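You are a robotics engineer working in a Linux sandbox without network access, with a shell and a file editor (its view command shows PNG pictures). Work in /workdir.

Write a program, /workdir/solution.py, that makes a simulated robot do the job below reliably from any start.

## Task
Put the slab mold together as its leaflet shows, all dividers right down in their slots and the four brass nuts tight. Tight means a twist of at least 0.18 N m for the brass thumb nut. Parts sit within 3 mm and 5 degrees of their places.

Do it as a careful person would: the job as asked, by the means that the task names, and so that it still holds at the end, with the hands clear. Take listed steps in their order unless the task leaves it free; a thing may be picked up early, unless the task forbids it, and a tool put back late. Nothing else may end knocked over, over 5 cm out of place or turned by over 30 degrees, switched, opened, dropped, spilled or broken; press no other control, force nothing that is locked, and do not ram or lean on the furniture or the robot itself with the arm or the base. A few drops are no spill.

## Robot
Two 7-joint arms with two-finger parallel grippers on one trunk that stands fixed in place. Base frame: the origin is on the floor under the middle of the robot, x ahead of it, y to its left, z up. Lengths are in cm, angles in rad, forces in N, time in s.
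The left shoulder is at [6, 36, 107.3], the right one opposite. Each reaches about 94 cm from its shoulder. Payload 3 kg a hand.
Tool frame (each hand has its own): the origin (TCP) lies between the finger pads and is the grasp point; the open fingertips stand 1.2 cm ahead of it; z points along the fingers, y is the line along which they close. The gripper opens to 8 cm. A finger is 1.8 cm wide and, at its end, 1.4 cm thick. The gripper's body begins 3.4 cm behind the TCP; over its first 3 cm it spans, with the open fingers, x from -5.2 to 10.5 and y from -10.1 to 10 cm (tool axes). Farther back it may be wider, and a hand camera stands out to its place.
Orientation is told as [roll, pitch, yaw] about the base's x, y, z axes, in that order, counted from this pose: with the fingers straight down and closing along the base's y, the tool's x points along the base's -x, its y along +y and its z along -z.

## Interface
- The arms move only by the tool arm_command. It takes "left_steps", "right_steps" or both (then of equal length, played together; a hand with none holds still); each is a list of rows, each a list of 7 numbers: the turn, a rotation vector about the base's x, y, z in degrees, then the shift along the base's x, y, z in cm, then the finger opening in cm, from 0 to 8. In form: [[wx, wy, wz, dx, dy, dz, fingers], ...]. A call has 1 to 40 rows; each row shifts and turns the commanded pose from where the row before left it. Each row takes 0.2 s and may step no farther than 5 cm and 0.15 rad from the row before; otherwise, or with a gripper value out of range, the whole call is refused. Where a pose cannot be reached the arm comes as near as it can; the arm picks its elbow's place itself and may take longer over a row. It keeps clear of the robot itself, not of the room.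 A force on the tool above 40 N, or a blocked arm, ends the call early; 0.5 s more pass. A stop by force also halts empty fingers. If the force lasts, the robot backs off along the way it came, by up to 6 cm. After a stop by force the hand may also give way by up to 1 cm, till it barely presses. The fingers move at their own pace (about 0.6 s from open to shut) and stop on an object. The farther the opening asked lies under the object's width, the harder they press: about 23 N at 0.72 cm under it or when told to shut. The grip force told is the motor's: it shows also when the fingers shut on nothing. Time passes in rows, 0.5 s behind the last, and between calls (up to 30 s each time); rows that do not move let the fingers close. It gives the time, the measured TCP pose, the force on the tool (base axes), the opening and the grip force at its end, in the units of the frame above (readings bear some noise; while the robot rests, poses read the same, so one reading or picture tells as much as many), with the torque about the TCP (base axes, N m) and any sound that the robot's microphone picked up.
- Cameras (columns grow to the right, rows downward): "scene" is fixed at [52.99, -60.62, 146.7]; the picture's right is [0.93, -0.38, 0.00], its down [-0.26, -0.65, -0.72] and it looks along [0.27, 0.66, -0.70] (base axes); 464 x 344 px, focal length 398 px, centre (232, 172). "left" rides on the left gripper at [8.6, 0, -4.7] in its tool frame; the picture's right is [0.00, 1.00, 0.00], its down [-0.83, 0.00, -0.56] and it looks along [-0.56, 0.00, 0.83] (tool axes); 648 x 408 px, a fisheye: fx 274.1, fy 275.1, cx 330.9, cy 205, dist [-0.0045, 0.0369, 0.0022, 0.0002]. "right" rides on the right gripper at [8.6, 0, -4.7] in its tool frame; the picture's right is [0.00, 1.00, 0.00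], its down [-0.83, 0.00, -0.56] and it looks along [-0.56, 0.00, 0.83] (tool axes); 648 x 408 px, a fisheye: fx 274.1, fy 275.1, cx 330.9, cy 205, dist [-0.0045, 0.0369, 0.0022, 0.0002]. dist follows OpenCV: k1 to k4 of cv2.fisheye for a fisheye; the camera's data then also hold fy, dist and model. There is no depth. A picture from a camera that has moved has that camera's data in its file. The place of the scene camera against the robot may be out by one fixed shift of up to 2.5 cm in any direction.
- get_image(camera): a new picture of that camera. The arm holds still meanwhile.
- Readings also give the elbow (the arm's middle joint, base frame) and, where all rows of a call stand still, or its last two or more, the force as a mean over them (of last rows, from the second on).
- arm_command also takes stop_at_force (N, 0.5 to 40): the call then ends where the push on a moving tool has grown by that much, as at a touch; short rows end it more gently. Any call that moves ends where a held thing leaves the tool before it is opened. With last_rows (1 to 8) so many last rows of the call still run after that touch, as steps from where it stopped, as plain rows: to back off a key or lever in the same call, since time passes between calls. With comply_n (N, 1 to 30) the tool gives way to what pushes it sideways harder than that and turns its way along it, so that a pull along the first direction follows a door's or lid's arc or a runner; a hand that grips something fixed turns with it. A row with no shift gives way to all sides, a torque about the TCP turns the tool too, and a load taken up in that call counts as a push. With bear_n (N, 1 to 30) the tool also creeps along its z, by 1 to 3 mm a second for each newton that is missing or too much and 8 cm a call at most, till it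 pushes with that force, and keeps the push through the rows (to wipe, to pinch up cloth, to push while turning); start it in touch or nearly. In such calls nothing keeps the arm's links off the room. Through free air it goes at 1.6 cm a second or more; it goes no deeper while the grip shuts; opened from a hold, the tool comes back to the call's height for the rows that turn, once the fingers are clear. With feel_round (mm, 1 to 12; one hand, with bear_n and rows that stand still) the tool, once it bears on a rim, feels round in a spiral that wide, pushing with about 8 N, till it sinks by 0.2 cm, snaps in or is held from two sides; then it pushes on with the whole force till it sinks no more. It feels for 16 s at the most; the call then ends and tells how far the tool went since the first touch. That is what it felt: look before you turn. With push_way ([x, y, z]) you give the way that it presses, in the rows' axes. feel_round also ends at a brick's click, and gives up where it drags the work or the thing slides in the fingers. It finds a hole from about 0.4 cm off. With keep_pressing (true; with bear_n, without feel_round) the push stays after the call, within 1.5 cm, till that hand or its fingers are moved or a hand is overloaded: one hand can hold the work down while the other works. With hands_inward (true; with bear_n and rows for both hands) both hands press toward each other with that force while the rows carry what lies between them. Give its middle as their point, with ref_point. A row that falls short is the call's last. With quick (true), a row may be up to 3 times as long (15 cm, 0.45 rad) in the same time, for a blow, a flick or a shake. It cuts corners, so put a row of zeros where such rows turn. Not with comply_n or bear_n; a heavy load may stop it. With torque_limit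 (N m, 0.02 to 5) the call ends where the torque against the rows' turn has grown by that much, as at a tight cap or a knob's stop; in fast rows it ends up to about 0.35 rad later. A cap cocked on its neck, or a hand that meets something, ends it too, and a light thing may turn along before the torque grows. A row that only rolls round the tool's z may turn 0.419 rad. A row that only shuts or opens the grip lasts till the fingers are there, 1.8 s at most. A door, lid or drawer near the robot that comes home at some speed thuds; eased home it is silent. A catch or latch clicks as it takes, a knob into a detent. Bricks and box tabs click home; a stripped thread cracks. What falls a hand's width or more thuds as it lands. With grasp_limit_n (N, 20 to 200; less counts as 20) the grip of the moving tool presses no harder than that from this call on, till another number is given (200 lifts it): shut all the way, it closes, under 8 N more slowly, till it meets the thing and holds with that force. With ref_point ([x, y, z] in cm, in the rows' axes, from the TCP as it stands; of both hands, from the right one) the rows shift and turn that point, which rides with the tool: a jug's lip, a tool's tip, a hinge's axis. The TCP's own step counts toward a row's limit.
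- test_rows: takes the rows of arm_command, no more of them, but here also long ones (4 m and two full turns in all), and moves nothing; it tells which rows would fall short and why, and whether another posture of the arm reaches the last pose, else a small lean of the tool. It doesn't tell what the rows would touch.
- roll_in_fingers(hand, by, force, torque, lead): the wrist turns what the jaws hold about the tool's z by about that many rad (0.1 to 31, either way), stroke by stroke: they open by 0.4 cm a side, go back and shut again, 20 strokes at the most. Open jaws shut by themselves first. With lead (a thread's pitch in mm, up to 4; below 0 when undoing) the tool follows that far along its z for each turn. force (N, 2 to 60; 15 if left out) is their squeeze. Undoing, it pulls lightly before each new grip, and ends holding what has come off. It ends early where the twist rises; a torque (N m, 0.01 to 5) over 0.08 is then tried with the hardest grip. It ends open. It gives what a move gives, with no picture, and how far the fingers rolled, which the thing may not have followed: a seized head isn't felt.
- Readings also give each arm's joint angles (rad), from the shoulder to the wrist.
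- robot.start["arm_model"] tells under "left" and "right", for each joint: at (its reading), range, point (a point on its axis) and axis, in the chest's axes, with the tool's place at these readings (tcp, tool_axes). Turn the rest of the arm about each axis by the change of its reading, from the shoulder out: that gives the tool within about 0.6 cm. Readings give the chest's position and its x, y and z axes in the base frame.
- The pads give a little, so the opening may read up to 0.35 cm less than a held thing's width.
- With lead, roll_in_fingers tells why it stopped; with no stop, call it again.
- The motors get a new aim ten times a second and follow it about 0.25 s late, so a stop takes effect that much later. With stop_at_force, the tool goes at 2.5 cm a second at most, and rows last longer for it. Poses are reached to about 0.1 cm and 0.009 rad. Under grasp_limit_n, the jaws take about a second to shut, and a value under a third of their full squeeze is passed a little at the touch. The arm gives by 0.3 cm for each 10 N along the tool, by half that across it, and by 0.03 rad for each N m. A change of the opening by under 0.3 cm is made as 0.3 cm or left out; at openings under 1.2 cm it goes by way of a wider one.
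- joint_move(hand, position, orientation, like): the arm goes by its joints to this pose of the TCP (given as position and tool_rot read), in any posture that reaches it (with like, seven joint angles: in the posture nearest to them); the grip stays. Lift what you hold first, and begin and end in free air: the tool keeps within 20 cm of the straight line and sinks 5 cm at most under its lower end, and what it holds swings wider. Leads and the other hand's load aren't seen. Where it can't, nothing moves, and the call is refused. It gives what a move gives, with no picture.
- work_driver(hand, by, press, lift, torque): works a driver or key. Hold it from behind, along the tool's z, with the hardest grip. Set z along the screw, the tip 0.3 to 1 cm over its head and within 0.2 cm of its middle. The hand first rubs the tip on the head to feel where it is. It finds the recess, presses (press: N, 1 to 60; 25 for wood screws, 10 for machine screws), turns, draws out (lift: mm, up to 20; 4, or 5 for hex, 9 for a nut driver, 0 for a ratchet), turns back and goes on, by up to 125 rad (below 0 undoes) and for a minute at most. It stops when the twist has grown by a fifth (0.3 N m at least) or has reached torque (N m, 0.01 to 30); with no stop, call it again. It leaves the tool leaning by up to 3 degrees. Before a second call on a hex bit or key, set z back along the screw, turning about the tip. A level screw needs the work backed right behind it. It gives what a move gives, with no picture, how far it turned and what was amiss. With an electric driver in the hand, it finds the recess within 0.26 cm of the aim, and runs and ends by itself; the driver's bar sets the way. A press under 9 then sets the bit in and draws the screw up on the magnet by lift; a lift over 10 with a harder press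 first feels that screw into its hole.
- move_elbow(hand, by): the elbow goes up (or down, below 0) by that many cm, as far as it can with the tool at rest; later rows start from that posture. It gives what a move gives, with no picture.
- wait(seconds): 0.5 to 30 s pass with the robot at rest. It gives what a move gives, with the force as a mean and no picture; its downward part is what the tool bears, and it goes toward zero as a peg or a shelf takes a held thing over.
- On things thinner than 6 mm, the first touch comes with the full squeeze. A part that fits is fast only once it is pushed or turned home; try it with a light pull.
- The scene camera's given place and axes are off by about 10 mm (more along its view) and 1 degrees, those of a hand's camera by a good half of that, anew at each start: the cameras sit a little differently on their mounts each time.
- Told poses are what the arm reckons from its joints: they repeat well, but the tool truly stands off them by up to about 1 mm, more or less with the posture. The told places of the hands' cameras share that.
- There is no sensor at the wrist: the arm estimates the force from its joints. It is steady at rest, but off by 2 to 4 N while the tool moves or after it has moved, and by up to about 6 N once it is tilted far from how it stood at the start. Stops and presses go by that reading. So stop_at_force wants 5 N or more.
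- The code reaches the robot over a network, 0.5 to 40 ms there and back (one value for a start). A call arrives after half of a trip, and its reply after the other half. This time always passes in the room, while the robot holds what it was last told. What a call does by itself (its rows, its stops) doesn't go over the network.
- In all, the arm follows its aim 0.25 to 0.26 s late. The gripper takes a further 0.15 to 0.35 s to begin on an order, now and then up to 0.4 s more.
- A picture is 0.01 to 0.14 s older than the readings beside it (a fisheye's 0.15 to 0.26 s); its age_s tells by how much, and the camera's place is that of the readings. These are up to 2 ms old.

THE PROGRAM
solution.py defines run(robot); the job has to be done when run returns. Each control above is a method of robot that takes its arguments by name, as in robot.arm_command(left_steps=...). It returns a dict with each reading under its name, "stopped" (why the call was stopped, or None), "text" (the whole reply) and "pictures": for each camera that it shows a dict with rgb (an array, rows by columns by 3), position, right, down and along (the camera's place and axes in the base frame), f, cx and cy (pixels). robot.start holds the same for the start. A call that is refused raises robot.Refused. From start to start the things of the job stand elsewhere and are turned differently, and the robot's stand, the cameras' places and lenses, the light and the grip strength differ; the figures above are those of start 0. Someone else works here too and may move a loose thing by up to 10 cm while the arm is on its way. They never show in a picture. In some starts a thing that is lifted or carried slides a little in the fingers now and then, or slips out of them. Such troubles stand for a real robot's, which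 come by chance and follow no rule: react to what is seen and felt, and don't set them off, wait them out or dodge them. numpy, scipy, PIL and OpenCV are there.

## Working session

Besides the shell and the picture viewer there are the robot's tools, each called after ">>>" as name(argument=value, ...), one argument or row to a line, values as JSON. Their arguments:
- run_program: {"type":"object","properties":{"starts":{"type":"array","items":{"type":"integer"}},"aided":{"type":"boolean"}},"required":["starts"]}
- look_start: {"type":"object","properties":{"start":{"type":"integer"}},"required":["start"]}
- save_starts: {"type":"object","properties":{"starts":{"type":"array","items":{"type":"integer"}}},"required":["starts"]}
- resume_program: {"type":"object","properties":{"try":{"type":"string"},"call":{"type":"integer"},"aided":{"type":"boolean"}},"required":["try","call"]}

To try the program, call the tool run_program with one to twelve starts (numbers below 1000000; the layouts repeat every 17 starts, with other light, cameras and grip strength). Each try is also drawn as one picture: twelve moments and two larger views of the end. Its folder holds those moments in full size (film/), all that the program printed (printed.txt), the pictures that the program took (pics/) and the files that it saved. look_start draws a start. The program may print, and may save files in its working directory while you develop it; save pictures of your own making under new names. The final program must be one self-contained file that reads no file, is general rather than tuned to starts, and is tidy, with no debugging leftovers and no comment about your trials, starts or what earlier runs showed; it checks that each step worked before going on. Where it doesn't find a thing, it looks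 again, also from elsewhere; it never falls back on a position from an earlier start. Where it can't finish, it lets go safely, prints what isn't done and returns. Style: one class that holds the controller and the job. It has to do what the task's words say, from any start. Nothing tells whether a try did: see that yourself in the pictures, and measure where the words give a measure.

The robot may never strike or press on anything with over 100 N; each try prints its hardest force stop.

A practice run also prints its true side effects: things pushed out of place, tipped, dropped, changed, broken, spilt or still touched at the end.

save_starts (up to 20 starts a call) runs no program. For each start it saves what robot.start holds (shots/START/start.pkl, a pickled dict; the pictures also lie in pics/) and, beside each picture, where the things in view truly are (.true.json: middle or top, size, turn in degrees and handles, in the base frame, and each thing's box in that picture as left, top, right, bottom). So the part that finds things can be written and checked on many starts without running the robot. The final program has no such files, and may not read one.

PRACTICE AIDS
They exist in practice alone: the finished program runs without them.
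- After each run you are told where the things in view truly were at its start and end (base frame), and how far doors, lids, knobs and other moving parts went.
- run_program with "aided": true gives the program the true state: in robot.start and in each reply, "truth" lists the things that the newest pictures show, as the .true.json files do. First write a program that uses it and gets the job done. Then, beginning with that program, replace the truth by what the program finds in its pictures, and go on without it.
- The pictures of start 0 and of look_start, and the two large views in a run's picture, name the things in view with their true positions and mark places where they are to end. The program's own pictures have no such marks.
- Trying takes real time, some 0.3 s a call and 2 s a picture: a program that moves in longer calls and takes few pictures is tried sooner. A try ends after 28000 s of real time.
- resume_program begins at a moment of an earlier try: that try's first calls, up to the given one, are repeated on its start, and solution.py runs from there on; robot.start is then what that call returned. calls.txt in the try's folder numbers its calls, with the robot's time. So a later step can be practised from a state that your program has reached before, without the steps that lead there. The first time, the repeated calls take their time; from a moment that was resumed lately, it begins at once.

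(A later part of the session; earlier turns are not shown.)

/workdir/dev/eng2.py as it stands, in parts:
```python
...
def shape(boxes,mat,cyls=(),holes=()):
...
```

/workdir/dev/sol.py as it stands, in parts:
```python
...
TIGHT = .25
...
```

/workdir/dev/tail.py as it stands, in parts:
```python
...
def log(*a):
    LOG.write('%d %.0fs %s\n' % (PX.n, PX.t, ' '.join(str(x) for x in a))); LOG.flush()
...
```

```bash
cd /workdir && for s in 55 60; do echo "== $s"; awk '/STEP 15/{f=1} f' runs/021_start$s/log.txt | grep -v " grip " | cut -d' ' -f1,3- | cut -c1-170 | head -24; done; echo; echo == 56;  awk '/STEP 14/{f=1} f' runs/021_start56/log.txt | cut -d' ' -f1,3- | cut -c1-170 | head -24
```

```text
== 55
1050 === STEP 15 putting the mold back
1050 approach long left cost 1.4 open 2.7 at [58.71 7.00 79.79]
1056   measure True base[T] m0.82 n2424 [65.68 6.77 74.04 -0.01 -0.04 88.39] E[0.08 -0.03 0.09] y0.4 t0/0
1061   measure False base[T] m0.50 n0 [65.68 6.77 74.04 -0.01 -0.04 88.39] E[0.08 -0.03 0.09] y0.4 t0/0
1069   measure True base[T] m0.86 n2880 [79.92 6.60 74.04 -0.04 -0.05 89.87] E[0.12 -0.00 0.09] y-0.1 t0/0
1069 approach long left cost 1.4 open 2.7 at [72.89 6.58 79.59]
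1073   measure True base[T] m0.82 n2438 [79.92 6.60 74.03 -0.03 -0.04 89.85] E[0.12 -0.01 0.08] y-0.2 t0/0
1078   measure False base[T] m0.50 n0 [79.92 6.60 74.03 -0.03 -0.04 89.85] E[0.12 -0.01 0.08] y-0.2 t0/0
1086   measure True base[T] m0.88 n2854 [79.92 6.57 74.03 -0.04 -0.05 89.86] E[0.02 -0.03 0.08] y-0.1 t0/0
1086 approach long left cost 1.4 open 2.7 at [72.90 6.57 79.59]
1090   measure True base[T] m0.84 n2467 [79.93 6.59 74.05 -0.03 -0.04 89.84] E[0.03 -0.01 0.10] y-0.2 t0/0
1095   measure False base[T] m0.50 n0 [79.93 6.59 74.05 -0.03 -0.04 89.84] E[0.03 -0.01 0.10] y-0.2 t0/0
1103   measure True base[T] m0.88 n2837 [79.95 6.56 74.04 -0.05 -0.05 89.86] E[0.04 -0.04 0.09] y-0.1 t0/0
1103 approach long left cost 1.4 open 2.7 at [72.93 6.56 79.62]
1107   measure True base[T] m0.82 n2473 [79.95 6.59 74.06 -0.03 -0.04 89.85] E[0.05 -0.01 0.11] y-0.2 t0/0
1112   measure False base[T] m0.50 n0 [79.95 6.59 74.06 -0.03 -0.04 89.85] E[0.05 -0.01 0.11] y-0.2 t0/0
1120   measure True base[T] m0.88 n2833 [79.99 6.57 74.02 -0.05 -0.05 89.87] E[0.09 -0.03 0.07] y-0.1 t0/0
1120 approach long left cost 1.4 open 2.7 at [72.97 6.58 79.60]
1124   measure True base[T] m0.85 n2489 [79.97 6.60 74.03 -0.03 -0.04 89.83] E[0.07 -0.00 0.08] y-0.2 t0/0
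1129   measure False base[T] m0.50 n0 [79.97 6.60 74.03 -0.03 -0.04 89.83] E[0.07 -0.00 0.08] y-0.2 t0/0
1137   measure True base[T] m0.89 n2824 [79.97 6.59 74.02 -0.05 -0.05 89.89] E[0.06 -0.01 0.07] y-0.1 t0/0
1137 approach long left cost 1.4 open 2.7 at [72.95 6.58 79.58]
1141   measure True base[T] m0.85 n2462 [79.99 6.58 74.05 -0.02 -0.04 89.85] E[0.09 -0.02 0.10] y-0.2 t0/0
1146   measure False base[T] m0.50 n0 [79.99 6.58 74.05 -0.02 -0.04 89.85] E[0.09 -0.02 0.10] y-0.2 t0/0
== 60
1228 === STEP 15 putting the mold back
1228 approach long left cost 1.4 open 2.7 at [59.12 7.17 79.85]
1234   measure True base[T] m0.88 n2642 [66.06 7.02 74.09 -0.01 0.01 89.54] E[0.06 0.02 0.14] y-0.5 t0/0
1239   measure True base[T] m0.96 n107 [66.06 6.86 74.01 -0.00 0.00 89.53] E[0.06 -0.14 0.06] y-0.5 t0/0
1247   measure True base[T] m0.86 n2938 [79.66 6.85 74.07 -0.03 0.00 89.53] E[0.06 -0.05 0.12] y-0.5 t0/0
1247 approach long left cost 1.4 open 2.7 at [72.65 6.94 79.73]
1251   measure True base[T] m0.89 n2635 [79.67 6.84 74.08 -0.02 0.01 89.53] E[0.07 -0.06 0.13] y-0.5 t0/0
1256   measure True base[T] m0.95 n107 [79.68 6.68 74.01 -0.00 0.00 89.53] E[0.08 -0.22 0.06] y-0.5 t0/0
1264   measure True base[T] m0.88 n2948 [79.69 6.86 74.08 -0.03 0.01 89.55] E[0.09 -0.04 0.13] y-0.5 t0/0
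1264 approach long left cost 1.4 open 2.7 at [72.68 6.94 79.73]
1268   measure True base[T] m0.87 n2637 [79.70 6.83 74.08 -0.03 -0.00 89.53] E[0.10 -0.07 0.13] y-0.5 t0/0
1273   measure True base[T] m0.97 n107 [79.66 6.59 74.02 -0.00 0.01 89.49] E[0.06 -0.31 0.07] y-0.5 t0/0
1281   measure True base[T] m0.88 n2964 [79.67 6.83 74.08 -0.02 0.01 89.54] E[0.07 -0.06 0.13] y-0.5 t0/0
1281 approach long left cost 1.4 open 2.7 at [72.66 6.88 79.70]
1285   measure True base[T] m0.88 n2646 [79.68 6.85 74.09 -0.02 0.00 89.52] E[0.08 -0.04 0.14] y-0.5 t0/0
1290   measure True base[T] m0.96 n110 [79.67 6.68 74.01 -0.00 0.00 89.52] E[0.07 -0.22 0.06] y-0.5 t0/0
1298   measure True base[T] m0.89 n2941 [79.66 6.85 74.05 -0.03 0.00 89.51] E[0.06 -0.05 0.10] y-0.5 t0/0
1298 approach long left cost 1.4 open 2.7 at [72.65 6.90 79.66]
1302   measure True base[T] m0.89 n2640 [79.69 6.84 74.10 -0.04 0.02 89.52] E[0.09 -0.06 0.15] y-0.5 t0/0
1307   measure True base[T] m0.96 n110 [79.66 6.70 74.01 -0.00 0.00 89.51] E[0.07 -0.20 0.06] y-0.5 t0/0
1315   measure True base[T] m0.88 n2958 [79.67 6.84 74.08 -0.02 -0.01 89.51] E[0.07 -0.06 0.13] y-0.5 t0/0
1315 approach long left cost 1.4 open 2.7 at [72.66 6.90 79.72]
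1319   measure True base[T] m0.91 n2640 [79.68 6.85 74.07 -0.03 -0.00 89.49] E[0.07 -0.05 0.12] y-0.5 t0/0
1324   measure True base[T] m0.98 n110 [79.65 6.85 74.00 -0.00 0.00 89.47] E[0.05 -0.05 0.05] y-0.5 t0/0

== 56
850 === STEP 14 nut 4
850 approach nut left cost 8.0 open 3.4 lean40 at [93.50 31.97 75.99]
856   measure True nut[T] m0.67 n73 [93.61 31.95 73.95 0.02 -0.00 -0.62] E[0.01 -0.05 -0.05] y83.0 t0/0
861   measure False nut[T] m0.02 n93 [93.61 31.95 73.95 0.02 -0.00 -0.62] E[-4.69 -8.95 -0.05] y94.0 t0/0
861 PRINT Trying again: a nut is not where it was
920   measure True base[T] m0.81 n13438 [65.87 7.04 74.03 -0.04 0.05 90.76]
920 found missing [] table 74.02 b(66,7)81 h(72,-20)85 n(98,41)76
920 SEARCH done; missing []
920 PRINT Trying again: a nut is out of reach
980   measure True base[T] m0.84 n14236 [65.87 7.03 74.03 -0.04 -0.02 90.75]
980 found missing [] table 74.02 b(66,7)84 h(72,-20)83 n(98,41)89
980 SEARCH done; missing []
980 PRINT Trying again: a nut is out of reach
1040   measure True base[T] m0.84 n14980 [65.87 7.01 74.05 0.01 -0.02 90.71]
1040 found missing [] table 74.02 b(66,7)84 h(72,-20)84 n(98,41)83
1040 SEARCH done; missing []
1040 PRINT Trying again: a nut is out of reach
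1097   measure True base[T] m0.82 n13860 [65.88 7.03 74.04 -0.02 0.04 90.74]
1097 found missing [] table 74.02 b(66,7)82 h(72,-20)88 n(98,41)76
1097 SEARCH done; missing []
1097 PRINT Trying again: a nut is out of reach
1157   measure True base[T] m0.83 n14110 [65.87 7.03 74.04 -0.02 -0.00 90.75]
1157 found missing [] table 74.02 b(66,7)83 h(72,-20)83 n(98,41)83
1157 SEARCH done; missing []
```

```bash
cd /workdir && cat > dev/lg3.sh <<'E'
#!/bin/bash
# lg3.sh RUN_startS [from] [to]: mishaps only
awk -v f=${2:-0} -v t=${3:-999999} '$1>=f && $1<=t' /workdir/runs/$1/log.txt | grep "PRINT\|STRAY\|UNSEEN\|GHOST\|DRAG\|TURNED\|HANDOVER\|TIGHT False\|PRESS [a-z]* False\|INSERT [a-z]* False\|REGRIP\|REPLAN\|FAILED\|REFUSED\|force on\|DEVDROP\|set down\| end " | cut -d' ' -f1,3- | sed 's/PRINT Trying again: /! /' | cut -c1-${W:-130}
E
chmod +x dev/lg3.sh; for s in 51 52 55 56 57 58 59 60 61 62; do echo "== $s"; dev/lg3.sh 021_start$s | uniq -f1 | head -24; done; cat runs/0*/log.txt | grep -o "STOP .*\|TEXT .*" | sed 's/[-0-9.]\+/N/g; s/left\|right/H/g' | cut -c1-230 | sort | uniq -c | sort -rn | head -24
```

```text
== 51
163 set down short [77.92 6.74 76.18]
188 set down short [81.92 6.74 76.17]
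241 REGRIP
241 set down long [76.00 28.00 73.92]
505 REGRIP
505 set down yellow [68.00 -8.00 73.92]
615 ! a cross divider slipped out of the fingers
963 set down nut [80.00 34.00 73.92]
1126 ! the way to a long wall is blocked
1395 end ALL DONE
== 52
165 set down short [78.03 16.81 76.19]
188 set down short [82.03 16.80 76.18]
203 ! a long wall is not where it was
694 INSERT yellow False 0 [-0.01 -0.02 3.57 -0.01 -0.06 3.50]
694 REGRIP
694 set down yellow [72.00 34.00 73.96]
814 ! the way to a cross divider is blocked
959 REGRIP
959 set down yellow [64.00 -6.00 73.96]
979 REGRIP
979 set down yellow [72.00 34.00 73.96]
1001 REGRIP
1001 set down yellow [72.00 34.00 73.96]
1023 REGRIP
1023 set down yellow [72.00 34.00 73.96]
1045 ! a cross divider does not go in
1045 set down yellow [72.00 34.00 73.96]
1256 INSERT nut False 0 [-0.71 0.13 0.55]
1256 REGRIP
1256 set down nut [64.00 -2.00 73.96]
1404 ! a nut slipped out of the fingers
1484 set down nut [80.00 48.00 73.96]
1504 REPLAN
1542 INSERT nut False 0 [0.28 -0.43 0.64]
== 55
169 set down short [78.11 6.76 76.21]
192 set down short [70.00 26.00 73.99]
535 ! a cross divider is not where it was
952 set down nut [80.00 34.00 73.99]
996 INSERT nut False 0 [-0.21 -0.52 0.64]
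996 REGRIP
996 set down nut [64.00 -16.00 73.99]
1561 FAILED Traceback (most recent call last):
1561 end putting the mold back RuntimeError('it does not succeed')
== 56
171 set down short [78.08 6.75 76.24]
194 set down short [82.08 6.75 76.24]
861 ! a nut is not where it was
920 ! a nut is out of reach
1394 FAILED Traceback (most recent call last):
1394 end nut 4 RuntimeError('a nut is out of reach')
== 57
175 set down short [78.13 6.77 76.22]
196 set down short [66.00 28.00 74.01]
630 ! the way to a cross divider is blocked
766 INSERT nut False 0 [-0.39 -0.74 0.46]
766 REGRIP
766 set down nut [66.00 30.00 74.01]
769 ! the way to a free place is blocked
856 STRAY False nut [94.60 62.10]
881 STRAY True nut [58.20 18.70] m0.75 c0.96 B [58.50 18.31 81.53]  E[-0.00 0.01 0.03] y30.0 t0/1
947 ! a nut is not where it was
1117 ! a nut slipped out of the fingers
1209 INSERT nut False 0 [-0.05 0.33 0.00]
1209 REGRIP
1209 set down nut [80.00 24.00 74.01]
1249 INSERT nut False 1 [-0.07 0.36 -0.04]
1249 REGRIP
1249 set down nut [80.00 24.00 74.01]
1285 INSERT nut False 2 [0.00 0.33 -0.04]
1285 REGRIP
1285 set down nut [80.00 24.00 74.01]
1317 INSERT nut False 3 [0.06 0.34 -0.07]
1317 ! a nut does not go in
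1317 set down nut [80.00 24.00 74.01]
1415 REGRIP
== 58
132 REGRIP
132 set down long [68.00 -10.00 73.94]
208 set down short [78.00 6.62 76.13]
231 set down short [82.00 6.64 76.12]
619 ! a cross divider slipped out of the fingers
953 set down nut [80.00 32.00 73.94]
1046 set down nut [80.00 34.00 73.94]
1253 end ALL DONE
== 59
187 set down short [78.07 6.73 76.17]
213 set down short [66.00 -14.00 74.00]
921 set down nut [80.00 34.00 74.00]
1447 end ALL DONE
== 60
175 set down short [78.08 6.76 76.23]
324 set down short [64.00 -22.00 74.00]
661 ! the way to a cross divider is blocked
921 ! a nut slipped out of the fingers
1065 set down nut [80.00 34.00 74.00]
1093 STOP arm_command stopped in row 4 (left hand): the force on the tool passed its limit at 40 N (the readings are from after th
1094 ! a nut did not come along
1740 FAILED Traceback (most recent call last):
1740 end putting the mold back RuntimeError('it does not succeed')
== 61
177 set down short [77.97 6.73 76.15]
202 set down short [81.97 6.74 76.15]
244 set down long [82.00 32.00 73.94]
846 TIGHT False
851 ! a nut is not home
1027 ! a nut slipped out of the fingers
1285 end ALL DONE
== 62
168 set down short [77.99 6.79 76.19]
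920 set down nut [80.00 34.00 74.00]
1336 end ALL DONE
    778 TEXT H joints allow a turn about the tool's z of: [N, N]
    155 STOP roll_in_fingers the twist at the wrist rose to the torque asked for
    102 TEXT fingers rolled: N | strokes: N
     79 TEXT the H tool went since the first touch: [N, N, N]
     74 STOP arm_command stopped in row N (H hand): it sank and bears again, or is held from two sides; the commanded pose is now the measured one
     44 STOP arm_command stopped in row N (H hand): force's line, as far along as t
     36 STOP arm_command stopped in row N (H hand): force's line, as far along as 
     30 TEXT stops so far: N, the hardest at N N
     22 STOP arm_command stopped in row N (H hand): the held thing H the tool; the commanded pose is now the measured one
     21 TEXT heard: thud
     11 TEXT H hand out of reach, approached as far as the arm can: row N (row N: the arm is stretched; short by N cm and N rad)
     10 TEXT stops so far: N, the hardest at N N | fingers rolled: N | strokes: N
      4 TEXT H_position: [N, N, N] | H_tool_rot: [N, N, N] | H_ft_force: [N, N, N] | H_moment: [N, N, N] | H_grip_width: N | H_gripper_force: N | H_position: [N, N, N] | H_tool_rot: [N, N, N] | H_ft_force: [N, N, N] | H_moment: [N, N, N] 
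      4 STOP arm_command stopped in row N (H hand): the force on the tool changed by as much as was asked; the commanded pose now lies on the row's line, as far along as the tool got
      3 STOP arm_command stopped in row N (H hand): force's line, as far along as th
      2 STOP arm_command stopped in row N (H hand): the force on the tool passed its limit at N N (the readings are from after the stop); the commanded pose is now the me
      1 TEXT the H tool went since the first touch: [N, N, N] | stops so far: N, the hardest at N N
      1 TEXT heard: thud, thud, thud
      1 STOP roll_in_fingers the force on the tool passed its limit at N N (the readings are from after the stop); the commanded pose is now the measured one
      1 STOP arm_command stopped in row N (H hand): the force on the tool passed its limit at N N (the readings are from after the stop); the commanded pose is now the measured one
```

```bash
cd /workdir && dev/lg3.sh 021_start54 | head -30; awk '/STEP 11/{f=1} f' runs/021_start54/log.txt | grep "rolled\|TIGHT\|STEP\|INSERT\|measure.*nut\[B\]" | cut -d' ' -f1,3- | cut -c1-140 | head -75
```

```text
179 set down short [78.04 6.92 76.18]
366 ! a long divider slipped out of the fingers
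506 REGRIP
506 set down blue [68.00 -18.00 73.92]
987 set down nut [80.00 32.00 73.92]
1016 ! a nut slipped out of the fingers
1104 STRAY True nut [79.20 30.60] m0.69 c0.96 T [79.20 30.82 75.28]  E[-0.00 0.12 -0.02] y146.0 t90/91
1104 DRAG nut left cost 40.7 at [79.20 30.82 77.70] lean 0 way [2.36 0.93 -0.00]
1199 STRAY False nut [95.30 65.60]
1224 STRAY True nut [80.60 31.30] m0.78 c0.95 T [80.78 31.36 75.24]  E[-0.02 0.16 -0.06] y146.0 t90/91
1224 DRAG nut left cost 40.7 at [80.78 31.36 77.66] lean 0 way [-0.69 0.98 -0.00]
1315 STRAY True nut [79.90 32.00] m0.79 c0.96 T [80.15 31.81 75.28]  E[-0.05 0.11 -0.02] y144.0 t90/91
1315 DRAG nut left cost 40.7 at [80.15 31.81 77.71] lean 0 way [2.36 0.91 -0.00]
1410 STRAY True nut [82.00 32.70] m0.79 c0.96 T [82.23 32.51 75.25]  E[-0.07 0.11 -0.05] y144.0 t90/92
1410 DRAG nut left cost 40.7 at [82.23 32.50 77.68] lean 0 way [-0.52 0.84 -0.00]
1504 STRAY True nut [82.00 32.70] m0.73 c0.95 T [82.24 32.58 75.26]  E[-0.06 0.18 -0.04] y144.0 t90/92
1504 DRAG nut left cost 40.7 at [82.24 32.58 77.68] lean 0 way [-2.31 -0.88 -0.00]
1595 STRAY True nut [84.80 31.30] m0.81 c0.95 T [84.49 31.43 75.29]  E[-0.01 0.13 -0.01] y157.0 t90/91
1595 DRAG nut left cost 42.1 at [84.49 31.43 77.71] lean -20 way [-0.63 -1.85 -0.00]
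1716 INSERT nut False 0 [-0.26 0.18 -0.08]
1716 REGRIP
1716 set down nut [72.00 30.00 73.92]
1796 TIGHT False
1801 ! a nut is not home
1921 TIGHT False
1926 ! a nut is not home
2042 TIGHT False
2047 ! a nut is not home
2167 TIGHT False
2172 ! a nut is not home
765 === STEP 11 nut 1
800 INSERT nut True 0 [0.23 -0.25 0.51]
801   rolled [59.54, 18.05, 82.19] [-1.1, 0.3, -1.1] 3.142 strokes: 3
805   rolled [59.45, 18.01, 81.5] [-0.3, -1.7, -1.1] 12.566 strokes: 6
809   rolled [59.34, 18.01, 81.59] [-0.1, -0.4, -1.7] 12.566 strokes: 6
813   rolled [59.21, 17.99, 81.71] [1.1, -1.4, 0.0] 12.566 strokes: 6
817   rolled [59.24, 17.95, 81.97] [0.0, -0.6, -1.0] 5.271 strokes: 10
821   rolled [59.15, 18.03, 81.93] [1.5, 0.4, -2.1] 10.228 strokes: 10
825   rolled [59.16, 18.02, 81.86] [0.3, 1.0, -1.2] 0.035 strokes: 2 stopped
829   rolled [59.21, 18.07, 82.0] [-0.2, -0.8, -1.2] 8.657 strokes: 7 stopped
829 TIGHT True
833   measure True nut[B] m0.57 n97 [11.27 6.86 6.20 -0.06 0.24 -135.05] E[0.03 0.18 -0.06] y-45.0 t0/0
834 === STEP 12 nut 2
882 INSERT nut True 0 [0.12 0.18 0.47]
883   rolled [59.59, -4.35, 82.21] [0.2, -0.5, -1.8] 3.142 strokes: 3
887   rolled [59.64, -4.38, 81.57] [-0.4, 0.3, -0.8] 12.566 strokes: 6
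891   rolled [59.64, -4.36, 81.51] [0.7, -0.8, -0.9] 12.566 strokes: 6
895   rolled [59.6, -4.41, 81.81] [1.2, 0.7, -1.4] 12.566 strokes: 7
899   rolled [59.43, -4.5, 81.94] [1.2, -0.8, -1.8] 6.754 strokes: 8 stopped
903   rolled [59.39, -4.36, 81.98] [-0.2, 0.4, -2.1] 3.595 strokes: 4 stopped
903 TIGHT True
907   measure True nut[B] m0.71 n86 [-11.37 6.76 5.97 -0.71 -0.92 90.05] E[0.15 -0.03 -0.24] y170.0 t0/1
908 === STEP 13 nut 3
948 INSERT nut True 0 [0.26 -0.12 0.53]
949   rolled [72.89, 18.3, 82.25] [-1.7, -1.1, -1.0] 3.142 strokes: 3
953   rolled [72.85, 18.24, 81.56] [-0.3, -1.1, -2.4] 12.566 strokes: 6
957   rolled [72.87, 18.23, 81.54] [-0.4, -0.3, -1.8] 12.566 strokes: 6
961   rolled [72.88, 18.18, 81.67] [0.7, -0.6, -1.8] 9.338 strokes: 6 stopped
965   rolled [72.89, 18.27, 82.01] [-0.2, -0.2, -0.1] 7.4 strokes: 9 stopped: 
965 TIGHT True
969   measure True nut[B] m0.50 n96 [11.22 -6.92 6.24 0.03 -0.12 -179.90] E[-0.02 0.15 -0.05] y83.0 t0/0
970 === STEP 14 nut 4
1716 INSERT nut False 0 [-0.26 0.18 -0.08]
1748 INSERT nut True 1 [-0.12 -0.01 0.67]
1749   rolled [73.27, -4.26, 82.29] [-0.4, -0.4, -1.5] 3.142 strokes: 4
1753   rolled [73.12, -4.28, 81.72] [0.0, 0.8, -1.0] 12.566 strokes: 6
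1757   rolled [73.17, -4.23, 81.8] [-1.0, -0.9, -2.4] 12.566 strokes: 6
1761   rolled [73.0, -4.32, 81.87] [-1.6, -0.9, -3.6] 12.566 strokes: 6
1765   rolled [73.05, -4.36, 81.84] [-1.4, 0.3, -2.5] 12.566 strokes: 6
1769   rolled [73.05, -4.31, 81.9] [1.2, 0.0, -1.9] 12.566 strokes: 6
1773   rolled [72.99, -4.41, 81.85] [-0.5, 1.3, -1.8] 12.566 strokes: 6
1777   rolled [72.92, -4.41, 81.71] [-0.4, -0.6, -1.5] 12.566 strokes: 6
1781   rolled [72.88, -4.47, 81.78] [-0.1, 0.0, -3.3] 12.566 strokes: 6
1785   rolled [72.83, -4.41, 81.92] [0.0, -0.3, -2.0] 12.566 strokes: 6
1789   rolled [72.85, -4.5, 81.78] [-0.7, -0.1, -2.8] 12.566 strokes: 6
1793   rolled [72.92, -4.51, 81.73] [-0.7, -1.2, -2.7] 12.566 strokes: 6
1796 TIGHT False
1800   measure True nut[B] m0.57 n87 [-11.26 -6.84 5.77 0.52 -0.77 -134.96] E[0.08 0.03 -0.51] y25.0 t180/1
1867   measure True nut[B] m0.70 n76 [-11.25 -6.80 5.86 -0.28 0.33 -134.91] E[0.04 -0.07 -0.41] y25.0 t180/0
1872   measure True nut[B] m0.52 n86 [-11.14 -6.75 5.85 -0.41 0.29 -134.98] E[-0.01 0.04 -0.43] y25.0 t180/0
1874   rolled [72.82, -4.63, 81.39] [-0.8, -4.0, 0.8] 3.142 strokes: 2
1878   rolled [72.73, -4.56, 81.82] [-1.0, -3.6, 1.5] 12.566 strokes: 5
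1882   rolled [72.77, -4.47, 81.7] [-3.0, -4.0, 2.2] 12.566 strokes: 5
1886   rolled [72.79, -4.63, 81.88] [-2.0, -3.9, -1.0] 12.566 strokes: 5
1890   rolled [72.82, -4.63, 81.8] [-1.0, -2.3, 0.2] 12.566 strokes: 5
1894   rolled [72.87, -4.36, 81.82] [-2.1, -3.9, 0.7] 12.566 strokes: 5
1898   rolled [72.89, -4.73, 81.75] [-0.7, -3.7, 1.3] 12.566 strokes: 5
1902   rolled [72.89, -4.64, 81.79] [-1.8, -4.4, 0.7] 12.566 strokes: 5
1906   rolled [72.84, -4.62, 81.64] [-1.5, -2.7, 0.8] 12.566 strokes: 5
1910   rolled [72.91, -4.61, 81.85] [-2.2, -2.9, 0.8] 12.566 strokes: 5
1914   rolled [72.9, -4.58, 81.77] [-1.4, -2.5, 1.9] 12.566 strokes: 5
1918   rolled [72.92, -4.51, 81.73] [-1.5, -3.0, 0.6] 12.566 strokes: 5
1921 TIGHT False
1925   measure True nut[B] m0.57 n93 [-11.32 -6.80 5.78 0.63 -1.03 -134.96] E[0.04 -0.15 -0.54] y-155.0 t180/1
1988   measure True nut[B] m0.76 n75 [-11.23 -6.86 5.82 0.26 -0.08 -135.06] E[0.14 0.00 -0.47] y-155.0 t180/0
1993   measure True nut[B] m0.42 n82 [-11.15 -6.83 5.93 -0.35 0.33 -135.17] E[0.11 0.09 -0.36] y-155.0 t180/0
1995   rolled [73.08, -4.53, 81.48] [0.9, 0.3, -2.2] 3.142 strokes: 3
1999   rolled [73.01, -4.51, 81.89] [0.5, -0.1, -3.2] 12.566 strokes: 6
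2003   rolled [73.04, -4.56, 81.87] [-0.7, 0.4, -2.9] 12.566 strokes: 6
2007   rolled [73.01, -4.44, 81.81] [-0.9, -0.4, -3.5] 12.566 strokes: 6
2011   rolled [72.96, -4.6, 81.87] [-0.4, -0.3, -2.5] 12.566 strokes: 6
2015   rolled [72.94, -4.59, 81.84] [-0.2, -0.1, -3.4] 12.566 strokes: 6
2019   rolled [73.02, -4.51, 81.77] [-0.3, -1.5, -2.5] 12.566 strokes: 6
2023   rolled [72.98, -4.59, 81.89] [-0.2, 0.1, -4.1] 12.566 strokes: 6
2027   rolled [73.02, -4.55, 81.86] [0.0, -0.8, -2.4] 12.566 strokes: 6
```

```bash
cd /workdir && L(){ awk -v f=$2 -v t=$3 '$1>=f && $1<=t' runs/021_start$1/log.txt | grep -v "rolled\|found missing" | cut -d' ' -f1,3- | cut -c1-${4:-150}; }; echo == 52; L 52 795 816 200; L 52 925 1046 | grep -v "measure True base\| grip "; echo == 57;  L 57 615 632 200; echo == 60; L 60 648 662 200
```

```text
== 52
795 PRESS yellow True 0.04 F [1.3, -0.4, 2.2]
799   measure True yellow[B] m0.86 n67 [-1.84 0.06 2.17 -0.02 -0.10 -90.24] E[0.06 0.05 0.05] y-0.2 t0/0
799 === STEP 9 cross divider 3
807   measure True base[T] m0.80 n4847 [71.83 16.83 74.00 -0.05 -0.07 90.02] E[0.03 -0.07 0.05] y0.0 t0/0
807 approach yellow left cost 4.6 open 1.4 lean20 slant3 at [72.06 -14.54 79.69]
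811   measure True yellow[T] m0.44 n238 [72.04 -13.69 74.55 -0.15 -2.94 173.93] E[-0.27 -0.39 0.00] y-0.1 t6/2 y5/183!
814 PRINT Trying again: the way to a cross divider is blocked
925   lowered False [-0.05 0.01 0.24 -0.05 -0.03 0.20] h -0.17 F [0.5, -1.8, 2.6]
925 INSERT yellow True 0 [-0.05 0.01 0.04 -0.05 -0.03 -0.00]
930 PRESS yellow True 0.09 F [-0.5, -1.8, 2.1]
934   measure True yellow[B] m0.86 n84 [1.73 0.02 2.20 0.14 0.29 89.44] E[0.09 0.03 0.05] y-0.5 t0/0
934 === STEP 10 cross divider 4
942 approach yellow left cost 5.4 open 1.5 lean25 slant-6 at [72.21 -16.63 79.69]
948   measure True yellow[T] m0.35 n125 [72.87 -17.66 74.56 0.30 5.76 173.98] E[1.49 -0.16 0.00] y0.1 t4/4
953   measure True yellow[T] m0.37 n99 [72.62 -17.59 74.56 0.25 5.00 174.12] E[1.23 -0.12 0.00] y0.2 t4/3
959   measure False yellow[left] m0.22 n94 [0.00 0.00 0.00 0.00 0.00 0.00] E[1.23 -0.11 -0.20] y0.5 t0/0
959 REGRIP
959 set down yellow [64.00 -6.00 73.96]
968   measure True yellow[T] m0.71 n168 [64.06 -6.07 74.09 -0.28 0.20 -90.19] E[-0.02 1.13 0.04] y-0.2 t0/0
974   measure False yellow[left] m0.22 n95 [0.00 0.00 0.00 0.00 0.00 0.00] E[-0.01 1.11 -0.07] y-0.1 t0/0
979   measure True yellow[left] m0.33 n95 [0.29 0.06 0.01 -0.04 0.00 0.09] E[-1.39 0.07 0.07] y-0.2 t0/0
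979 UNSTEADY yellow 0.3
979 REGRIP
979 set down yellow [72.00 34.00 73.96]
986   measure True yellow[T] m0.77 n334 [72.20 33.97 74.41 -0.02 1.36 -0.38] E[-1.03 0.07 0.36] y-0.4 t1/1
992   measure False yellow[left] m0.22 n95 [0.00 0.00 0.00 0.00 0.00 0.00] E[-1.17 -0.06 -0.06] y0.1 t0/0
1001   measure True yellow[left] m0.57 n104 [0.28 0.06 -0.00 -0.04 0.01 0.09] E[-1.45 0.04 0.08] y-0.0 t0/0
1001 UNSTEADY yellow 0.3
1001 REGRIP
1001 set down yellow [72.00 34.00 73.96]
1008   measure True yellow[T] m0.83 n334 [72.34 33.86 74.27 -0.21 1.06 -0.73] E[-0.91 -0.03 0.22] y-0.7 t0/1
1014   measure False yellow[left] m0.22 n95 [0.00 0.00 0.00 0.00 0.00 0.00] E[-1.01 -0.00 -0.04] y-0.0 t0/0
1023   measure True yellow[left] m0.50 n100 [0.32 0.06 0.00 -0.04 0.01 0.09] E[-1.33 0.05 0.06] y-0.0 t0/0
1023 UNSTEADY yellow 0.3
1023 REGRIP
1023 set down yellow [72.00 34.00 73.96]
1030   measure True yellow[T] m0.68 n158 [72.42 33.96 74.27 -0.35 0.49 0.24] E[-0.96 0.08 0.32] y0.2 t0/1
1036   measure False yellow[left] m0.22 n86 [0.00 0.00 0.00 0.00 0.00 0.00] E[-0.96 0.02 1.13] y-0.1 t0/0
1045   measure True yellow[left] m0.50 n92 [0.29 0.05 0.00 0.01 0.01 -0.04] E[-1.24 0.05 1.23] y-0.1 t0/0
1045 UNSTEADY yellow 0.21
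1045 PRINT Trying again: a cross divider does not go in
1045 set down yellow [72.00 34.00 73.96]
== 57
617   measure True yellow[B] m0.90 n85 [1.82 -0.07 2.20 0.23 0.13 89.67] E[0.03 -0.05 0.09] y-0.1 t0/0
617 === STEP 10 cross divider 4
623   measure True base[T] m0.80 n4849 [66.28 6.91 74.02 -0.00 -0.01 89.31] E[-0.02 0.01 0.07] y0.3 t0/0
623 approach yellow right cost 2.6 open 1.4 slant6 at [72.39 -21.16 79.71]
627   measure True yellow[T] m0.51 n116 [72.52 -20.89 74.62 -0.69 -5.21 167.38] E[0.08 -0.06 0.06] y2.4 t6/4
630 PRINT Trying again: the way to a cross divider is blocked
== 60
648   measure True yellow[B] m0.90 n84 [1.87 -0.03 2.22 0.02 0.02 -90.09] E[-0.05 -0.02 0.01] y-0.3 t0/0
648 === STEP 10 cross divider 4
654   measure True base[T] m0.76 n4589 [66.19 6.92 74.02 0.03 0.05 90.00] E[-0.21 0.12 0.07] y-0.0 t0/0
654 approach yellow right cost 1.4 open 1.4 at [76.95 -29.49 79.74]
658   measure True yellow[T] m0.53 n353 [76.27 -29.91 74.61 -0.73 -0.03 4.29] E[-0.63 -1.07 0.06] y-0.7 t0/1
661 PRINT Trying again: the way to a cross divider is blocked
```

```bash
cd /workdir && cat > dev/mont.py <<'E'
"""mont.py RUN_startS:call ... -> /tmp/m.jpg montage of fit pictures (nearest at or before call); crop=x0,y0,x1,y1 in 2x px"""
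import sys,glob,cv2,numpy as np
ims=[];crop=None;cols=2;W=760
for a in sys.argv[1:]:
    if a.startswith('crop='): crop=[int(v) for v in a[5:].split(',')]; continue
    if a.startswith('cols='): cols=int(a[5:]); W=1520//cols; continue
    r,n=a.split(':'); fs=[(int(f.split('/')[-1].split('_')[0]),f) for f in glob.glob(f'/workdir/runs/{r}/fit/*.jpg')]
    k,f=max(x for x in fs if x[0]<=int(n)); im=cv2.imread(f)
    if crop: im=im[crop[1]:crop[3],crop[0]:crop[2]]
    im=cv2.resize(im,(W,int(im.shape[0]*W/im.shape[1])),interpolation=cv2.INTER_AREA); cv2.putText(im,f'{r[4:]} {k}',(5,18),0,.6,(255,255,255),2); ims.append(im)
while len(ims)%cols: ims.append(0*ims[0])
cv2.imwrite('/tmp/m.png',np.vstack([np.hstack(ims[i:i+cols]) for i in range(0,len(ims),cols)]))
E
python dev/mont.py crop=250,150,1050,750 cols=3 021_start52:811 021_start52:948 021_start52:953 021_start52:979 021_start57:627 021_start60:658
```

```text
(no output)
```

View /tmp/m.png

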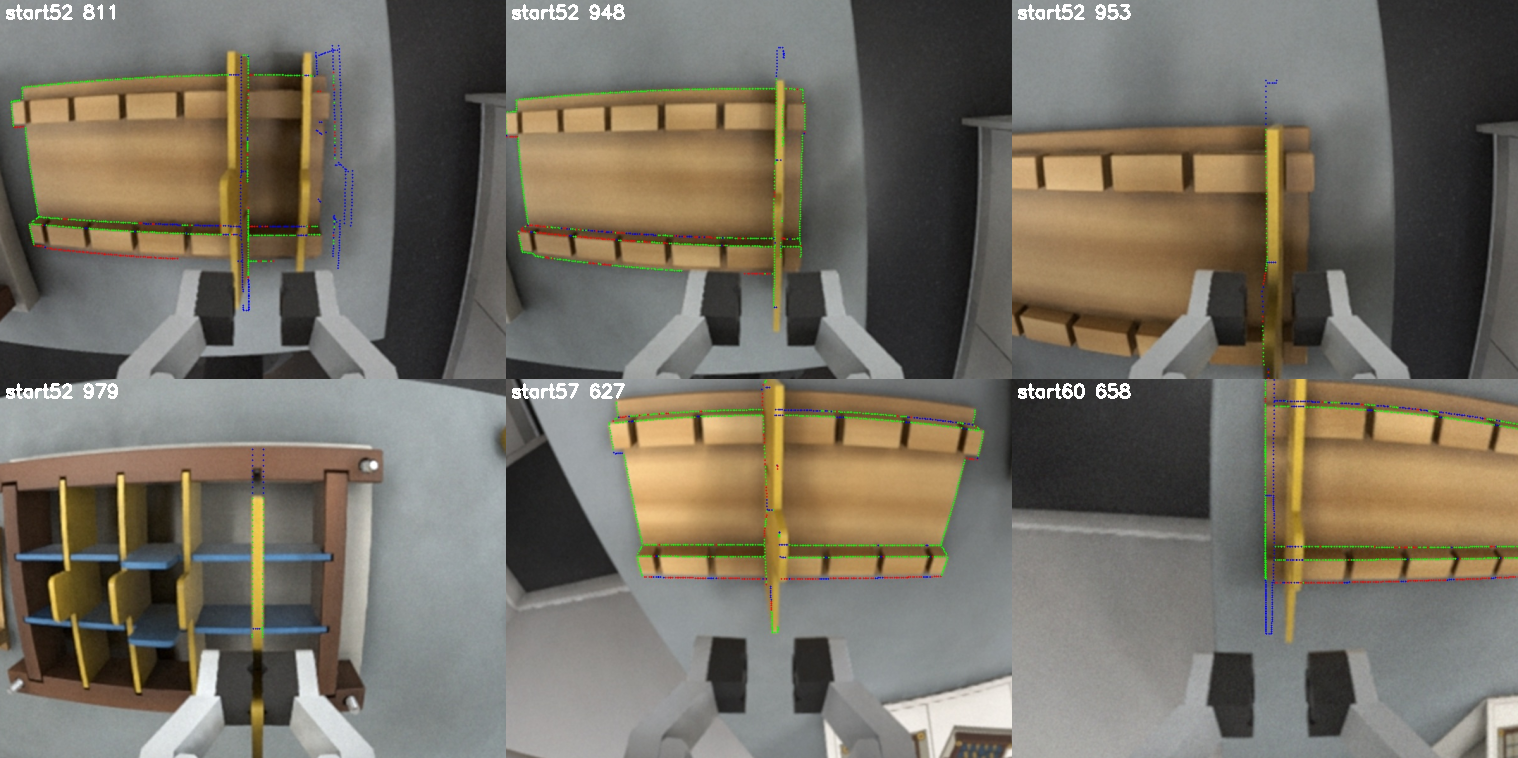

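```bash
cd /workdir && cat > dev/L.sh <<'E'
#!/bin/bash
# L.sh RUN_startS from to [width]
awk -v f=$2 -v t=$3 '$1>=f && $1<=t' /workdir/runs/$1/log.txt | grep -v "rolled\|found missing\|measure True base\|SEARCH done; missing \[\]$\|twist at the wrist\|it sank and" | cut -d' ' -f1,3- | sed 's/   */ /g; s/arm_command stopped//; s/; the commanded pose is now.*//' | cut -c1-${4:-125}
E
chmod +x dev/L.sh; echo == 57; dev/L.sh 021_start57 725 790;  dev/L.sh 021_start57 881 948; dev/L.sh 021_start57 1085 1250
```

```text
== 57
727 PRESS yellow True 0.01 F [0.1, -0.4, 1.4]
731 measure True yellow[B] m0.90 n92 [5.51 -0.01 2.22 0.08 0.19 89.83] E[-0.01 -0.09 0.10] y0.0 t0/0
731 === STEP 11 nut 1
740 approach nut left cost 1.9 open 3.4 at [71.85 31.95 75.63]
746 measure True nut[T] m0.67 n98 [71.94 31.84 73.91 0.21 0.04 -2.29] E[0.15 -0.06 -0.09] y73.0 t0/0
751 measure True nut[T] m0.71 n116 [72.02 31.77 74.01 0.22 0.03 -3.29] E[0.22 -0.14 0.01] y73.0 t0/0
753 grip left 0.0 2.44 42.4 z 1.61
757 measure True nut[left] m0.83 n71 [0.19 -0.02 -0.01 -0.00 0.09 0.00] E[0.21 -0.12 -0.03] y73.0 t0/0
762 measure True nut[left] m0.76 n58 [0.19 -0.03 -0.01 0.00 -0.02 0.00] E[0.02 -0.13 -0.04] y31.0 t0/0
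764 lined up True [0.00 0.00 0.08 0.00 0.01 0.08]
765 lowered True [0.07 -0.01 0.05 0.07 -0.00 0.05] h 5.36 F [1.6, -2.4, 1.6]
766 TEXT the left tool went since the first touch: [-0.85, -0.15, -0.03]
766 INSERT nut False 0 [-0.39 -0.74 0.46]
766 REGRIP
766 set down nut [66.00 30.00 74.01]
767 NOT ARRIVED left [58.86 17.78 83.85] [0.08 -0.33 0.87 0.40 0.23 0.00] [0.077, 0.435, 0.246, 2.189, -0.211, 0.543, -0.834]
769 grip left 3.5 3.46 0.0 z 8.35
769 PRINT Trying again: the way to a free place is blocked
881 STRAY True nut [58.20 18.70] m0.75 c0.96 B [58.50 18.31 81.53] E[-0.00 0.01 0.03] y30.0 t0/1
881 approach nut right cost 2.0 open 3.4 roll1 at [58.52 18.32 82.45]
888 measure True nut[B] m0.57 n104 [11.27 7.04 6.73 -0.96 -5.13 166.30] E[-0.02 0.08 -0.05] y30.0 t0/4
893 measure True nut[B] m0.71 n108 [11.37 7.04 6.76 -1.59 -4.93 164.47] E[-0.02 0.17 -0.03] y30.0 t0/4
923 TIGHT True
927 measure True nut[B] m0.67 n94 [11.26 6.89 6.15 0.01 -0.04 179.99] E[0.10 0.02 -0.05] y19.0 t0/0
928 === STEP 12 nut 2
936 approach nut left cost 1.7 open 3.4 at [74.72 39.69 75.63]
942 measure True nut[T] m0.71 n98 [74.76 39.55 73.92 0.26 0.02 -0.14] E[0.16 -0.15 -0.08] y70.0 t0/0
947 measure False nut[T] m0.04 n106 [74.76 39.55 73.92 0.26 0.02 -0.14] E[6.66 6.95 -0.08] y60.0 t0/0
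947 PRINT Trying again: a nut is not where it was
1086 TIGHT True
1090 measure True nut[B] m0.57 n100 [-11.27 6.86 6.38 -0.02 0.01 -135.09] E[0.12 0.00 0.25] y2.0 t0/0 b25/70!
1091 === STEP 13 nut 3
1099 approach nut left cost 1.9 open 3.4 at [61.32 38.03 75.61]
1105 measure True nut[T] m0.50 n98 [61.41 38.02 73.92 -0.16 0.03 0.30] E[0.21 0.03 -0.08] y-29.0 t0/0
1110 measure True nut[T] m0.71 n115 [61.54 38.08 73.98 -0.20 0.03 2.34] E[0.34 0.08 -0.02] y-29.0 t0/0
1112 grip left 0.0 2.52 42.4 z 1.49
1116 measure True nut[left] m0.73 n71 [0.12 -0.03 -0.14 -0.00 -0.07 -0.01] E[0.21 0.09 0.02] y-30.0 t0/0
1117 STOP  in row 4 (left hand): the held thing left the tool
1117 TEXT heard: thud
1117 PRINT Trying again: a nut slipped out of the fingers
1118 grip left 3.4 3.41 0.0 z 15.42
1185 approach nut left cost 2.3 open 3.4 at [69.02 36.33 75.48]
1189 measure True nut[T] m0.57 n99 [68.97 36.36 74.00 0.01 0.01 6.96]
1194 measure True nut[T] m0.50 n108 [69.02 36.54 74.00 -0.18 0.04 9.57]
1196 grip left 0.0 2.5 41.3 z 1.68
1200 measure True nut[left] m0.50 n72 [-0.02 -0.04 0.09 0.00 0.01 -0.00] E[0.08 0.28 -0.07] y171.0 t180/0
1203 measure True nut[left] m0.37 n57 [0.08 -0.04 0.03 0.00 -0.01 -0.00] E[0.06 0.32 0.01] y161.0 t180/0
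1207 lined up True [0.01 0.01 0.03 0.01 0.01 0.03]
1208 lowered True [0.02 -0.01 0.02 0.02 -0.01 0.02] h 5.31 F [1.1, -0.5, 2.2]
1209 TEXT the left tool went since the first touch: [-0.11, 0.35, -1.3]
1209 INSERT nut False 0 [-0.05 0.33 0.00]
1209 REGRIP
1209 set down nut [80.00 24.00 74.01]
1215 grip left 3.5 3.48 0.0 z 1.68
1218 measure True nut[T] m0.51 n113 [80.15 23.90 74.01 -0.24 0.08 15.93] E[0.15 0.20 0.01] y161.0 t180/0
1220 grip left 0.0 2.5 41.6 z 1.63
1224 measure True nut[left] m0.55 n77 [-0.06 -0.03 0.01 -0.00 -0.08 -0.00] E[0.05 0.29 -0.00] y161.0 t180/0
1233 measure True nut[left] m0.33 n61 [-0.06 -0.03 0.02 0.00 -0.04 -0.00] E[0.06 0.31 0.01] y160.0 t180/0
1247 lined up True [0.02 0.02 -0.02 0.02 0.03 -0.03]
1248 lowered True [0.00 0.02 0.02 0.00 0.03 0.01] h 5.31 F [3.2, -0.4, 1.7]
1249 TEXT the left tool went since the first touch: [-0.09, 0.37, -1.3]
1249 INSERT nut False 1 [-0.07 0.36 -0.04]
1249 REGRIP
1249 set down nut [80.00 24.00 74.01]
```

```bash
cd /workdir && dev/lg3.sh 021_start57 1317 | head -40; echo; for s in 51 52 53 54 55 56 57 58 59 60 61 62; do echo -n "$s: "; grep "INSERT nut\|approach nut\|nut slipped\|nut did not" runs/021_start$s/log.txt | cut -d' ' -f3- | sed 's/approach nut \(.\)[a-z]* cost [0-9.]* open [0-9.]* \(.*\)at .*/|\2/; s/INSERT nut True [0-9] //; s/INSERT nut False [0-9] /X/; s/PRINT.*slipped.*/SLIP/; s/PRINT.*come along/NOCOME/' | tr '\n' ' ' | cut -c1-420; echo; done
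```

```text
1317 INSERT nut False 3 [0.06 0.34 -0.07]
1317 ! a nut does not go in
1317 set down nut [80.00 24.00 74.01]
1415 REGRIP
1415 set down nut [80.00 24.00 74.01]
1449 INSERT nut False 1 [-0.20 -0.08 -0.06]
1449 REGRIP
1449 set down nut [80.00 24.00 74.01]
1464 ! a nut slipped out of the fingers
1557 REGRIP
1557 set down nut [80.00 24.00 74.01]
1591 INSERT nut False 1 [-0.27 -0.04 -0.09]
1591 REGRIP
1591 set down nut [80.00 24.00 74.01]
1619 REGRIP
1619 set down nut [80.00 24.00 74.01]
1667 INSERT nut False 3 [-0.45 0.06 0.07]
1667 ! a nut does not go in
1667 set down nut [80.00 24.00 74.01]
1764 REGRIP
1764 set down nut [80.00 24.00 74.01]
1790 REGRIP
1790 set down nut [80.00 24.00 74.01]
1828 INSERT nut False 2 [-0.35 0.01 -0.05]
1828 REGRIP
1828 set down nut [80.00 24.00 74.01]
1862 INSERT nut False 3 [-0.32 0.02 -0.06]
1862 ! a nut does not go in
1862 set down nut [80.00 24.00 74.01]
1970 INSERT nut False 0 [-0.05 0.34 -0.06]
1970 REGRIP
1970 set down nut [80.00 24.00 74.01]
2004 INSERT nut False 1 [0.02 0.36 -0.05]
2004 REGRIP
2004 set down nut [80.00 24.00 74.01]
2009 ! a nut slipped out of the fingers
2102 REGRIP
2102 set down nut [80.00 24.00 74.01]
2136 INSERT nut False 1 [-0.27 -0.00 -0.11]
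2136 REGRIP

51: | [0.07 -0.07 0.57] | [-0.49 0.04 0.62] | [0.14 0.02 0.62] |lean-10  | [-0.12 0.19 0.71] 

52: | [0.10 -0.17 0.54] | X[-0.71 0.13 0.55] [-0.04 -0.21 0.80] | [0.08 -0.23 0.53] |lean-25  SLIP |lean40  | | X[0.28 -0.43 0.64] X[0.88 0.42 0.62] | 

53: | [-0.15 -0.24 0.53] | [-0.22 0.02 0.54] | [0.11 0.12 0.54] |lean40  | [0.05 -0.20 0.53] 

54: | [0.23 -0.25 0.51] | [0.12 0.18 0.47] | [0.26 -0.12 0.53] |lean40  | SLIP | X[-0.26 0.18 -0.08] [-0.12 -0.01 0.67] |roll-1  |roll2  |roll-1  |roll1  |roll-2  | |roll-1  |roll-1  

55: | [0.14 -0.28 0.54] | [-0.03 -0.15 0.63] | [-0.01 -0.06 0.65] |lean40  | X[-0.21 -0.52 0.64] [0.03 -0.06 0.65] 

56: | [0.12 -0.24 0.52] | [-0.04 -0.22 0.54] | [0.07 -0.29 0.50] |lean40  

57: | X[-0.39 -0.74 0.46] |roll1  | | [-0.11 -0.31 0.48] | SLIP | X[-0.05 0.33 0.00] X[-0.07 0.36 -0.04] X[0.00 0.33 -0.04] X[0.06 0.34 -0.07] | X[-0.20 -0.08 -0.06] SLIP | X[-0.27 -0.04 -0.09] X[-0.45 0.06 0.07] | X[-0.35 0.01 -0.05] X[-0.32 0.02 -0.06] | X[-0.05 0.34 -0.06] X[0.02 0.36 -0.05] SLIP | X[-0.27 -0.00 -0.11] X[-0.27 -0.01 -0.09] SLIP | [-0.22 -0.12 0.57] |lean10  SLIP |lean-20  | [-0.05 -0.13 0.58] 

58: | [-0.02 -0.29 0.51] | [-0.07 -0.22 0.52] |lean-15  | [0.14 -0.27 0.56] |lean-15  | [0.05 -0.05 0.54] 

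59: | [-0.14 -0.05 0.58] | [0.07 -0.11 0.61] | [0.21 0.13 0.53] |lean35  | [-0.12 -0.10 0.60] 

60: | [0.18 -0.07 0.47] | [0.01 -0.20 0.53] | SLIP | [0.04 -0.17 0.54] |lean-15  | NOCOME | [0.04 -0.04 0.59] 

61: | [-0.05 -0.16 0.53] | [-0.04 -0.05 0.55] | | [0.07 -0.09 0.52] | SLIP | [-0.01 -0.03 0.59] 

62: | [0.14 -0.23 0.51] | [-0.08 -0.20 0.55] | [0.17 -0.16 0.51] |lean40  | [0.10 -0.15 0.48] 
```

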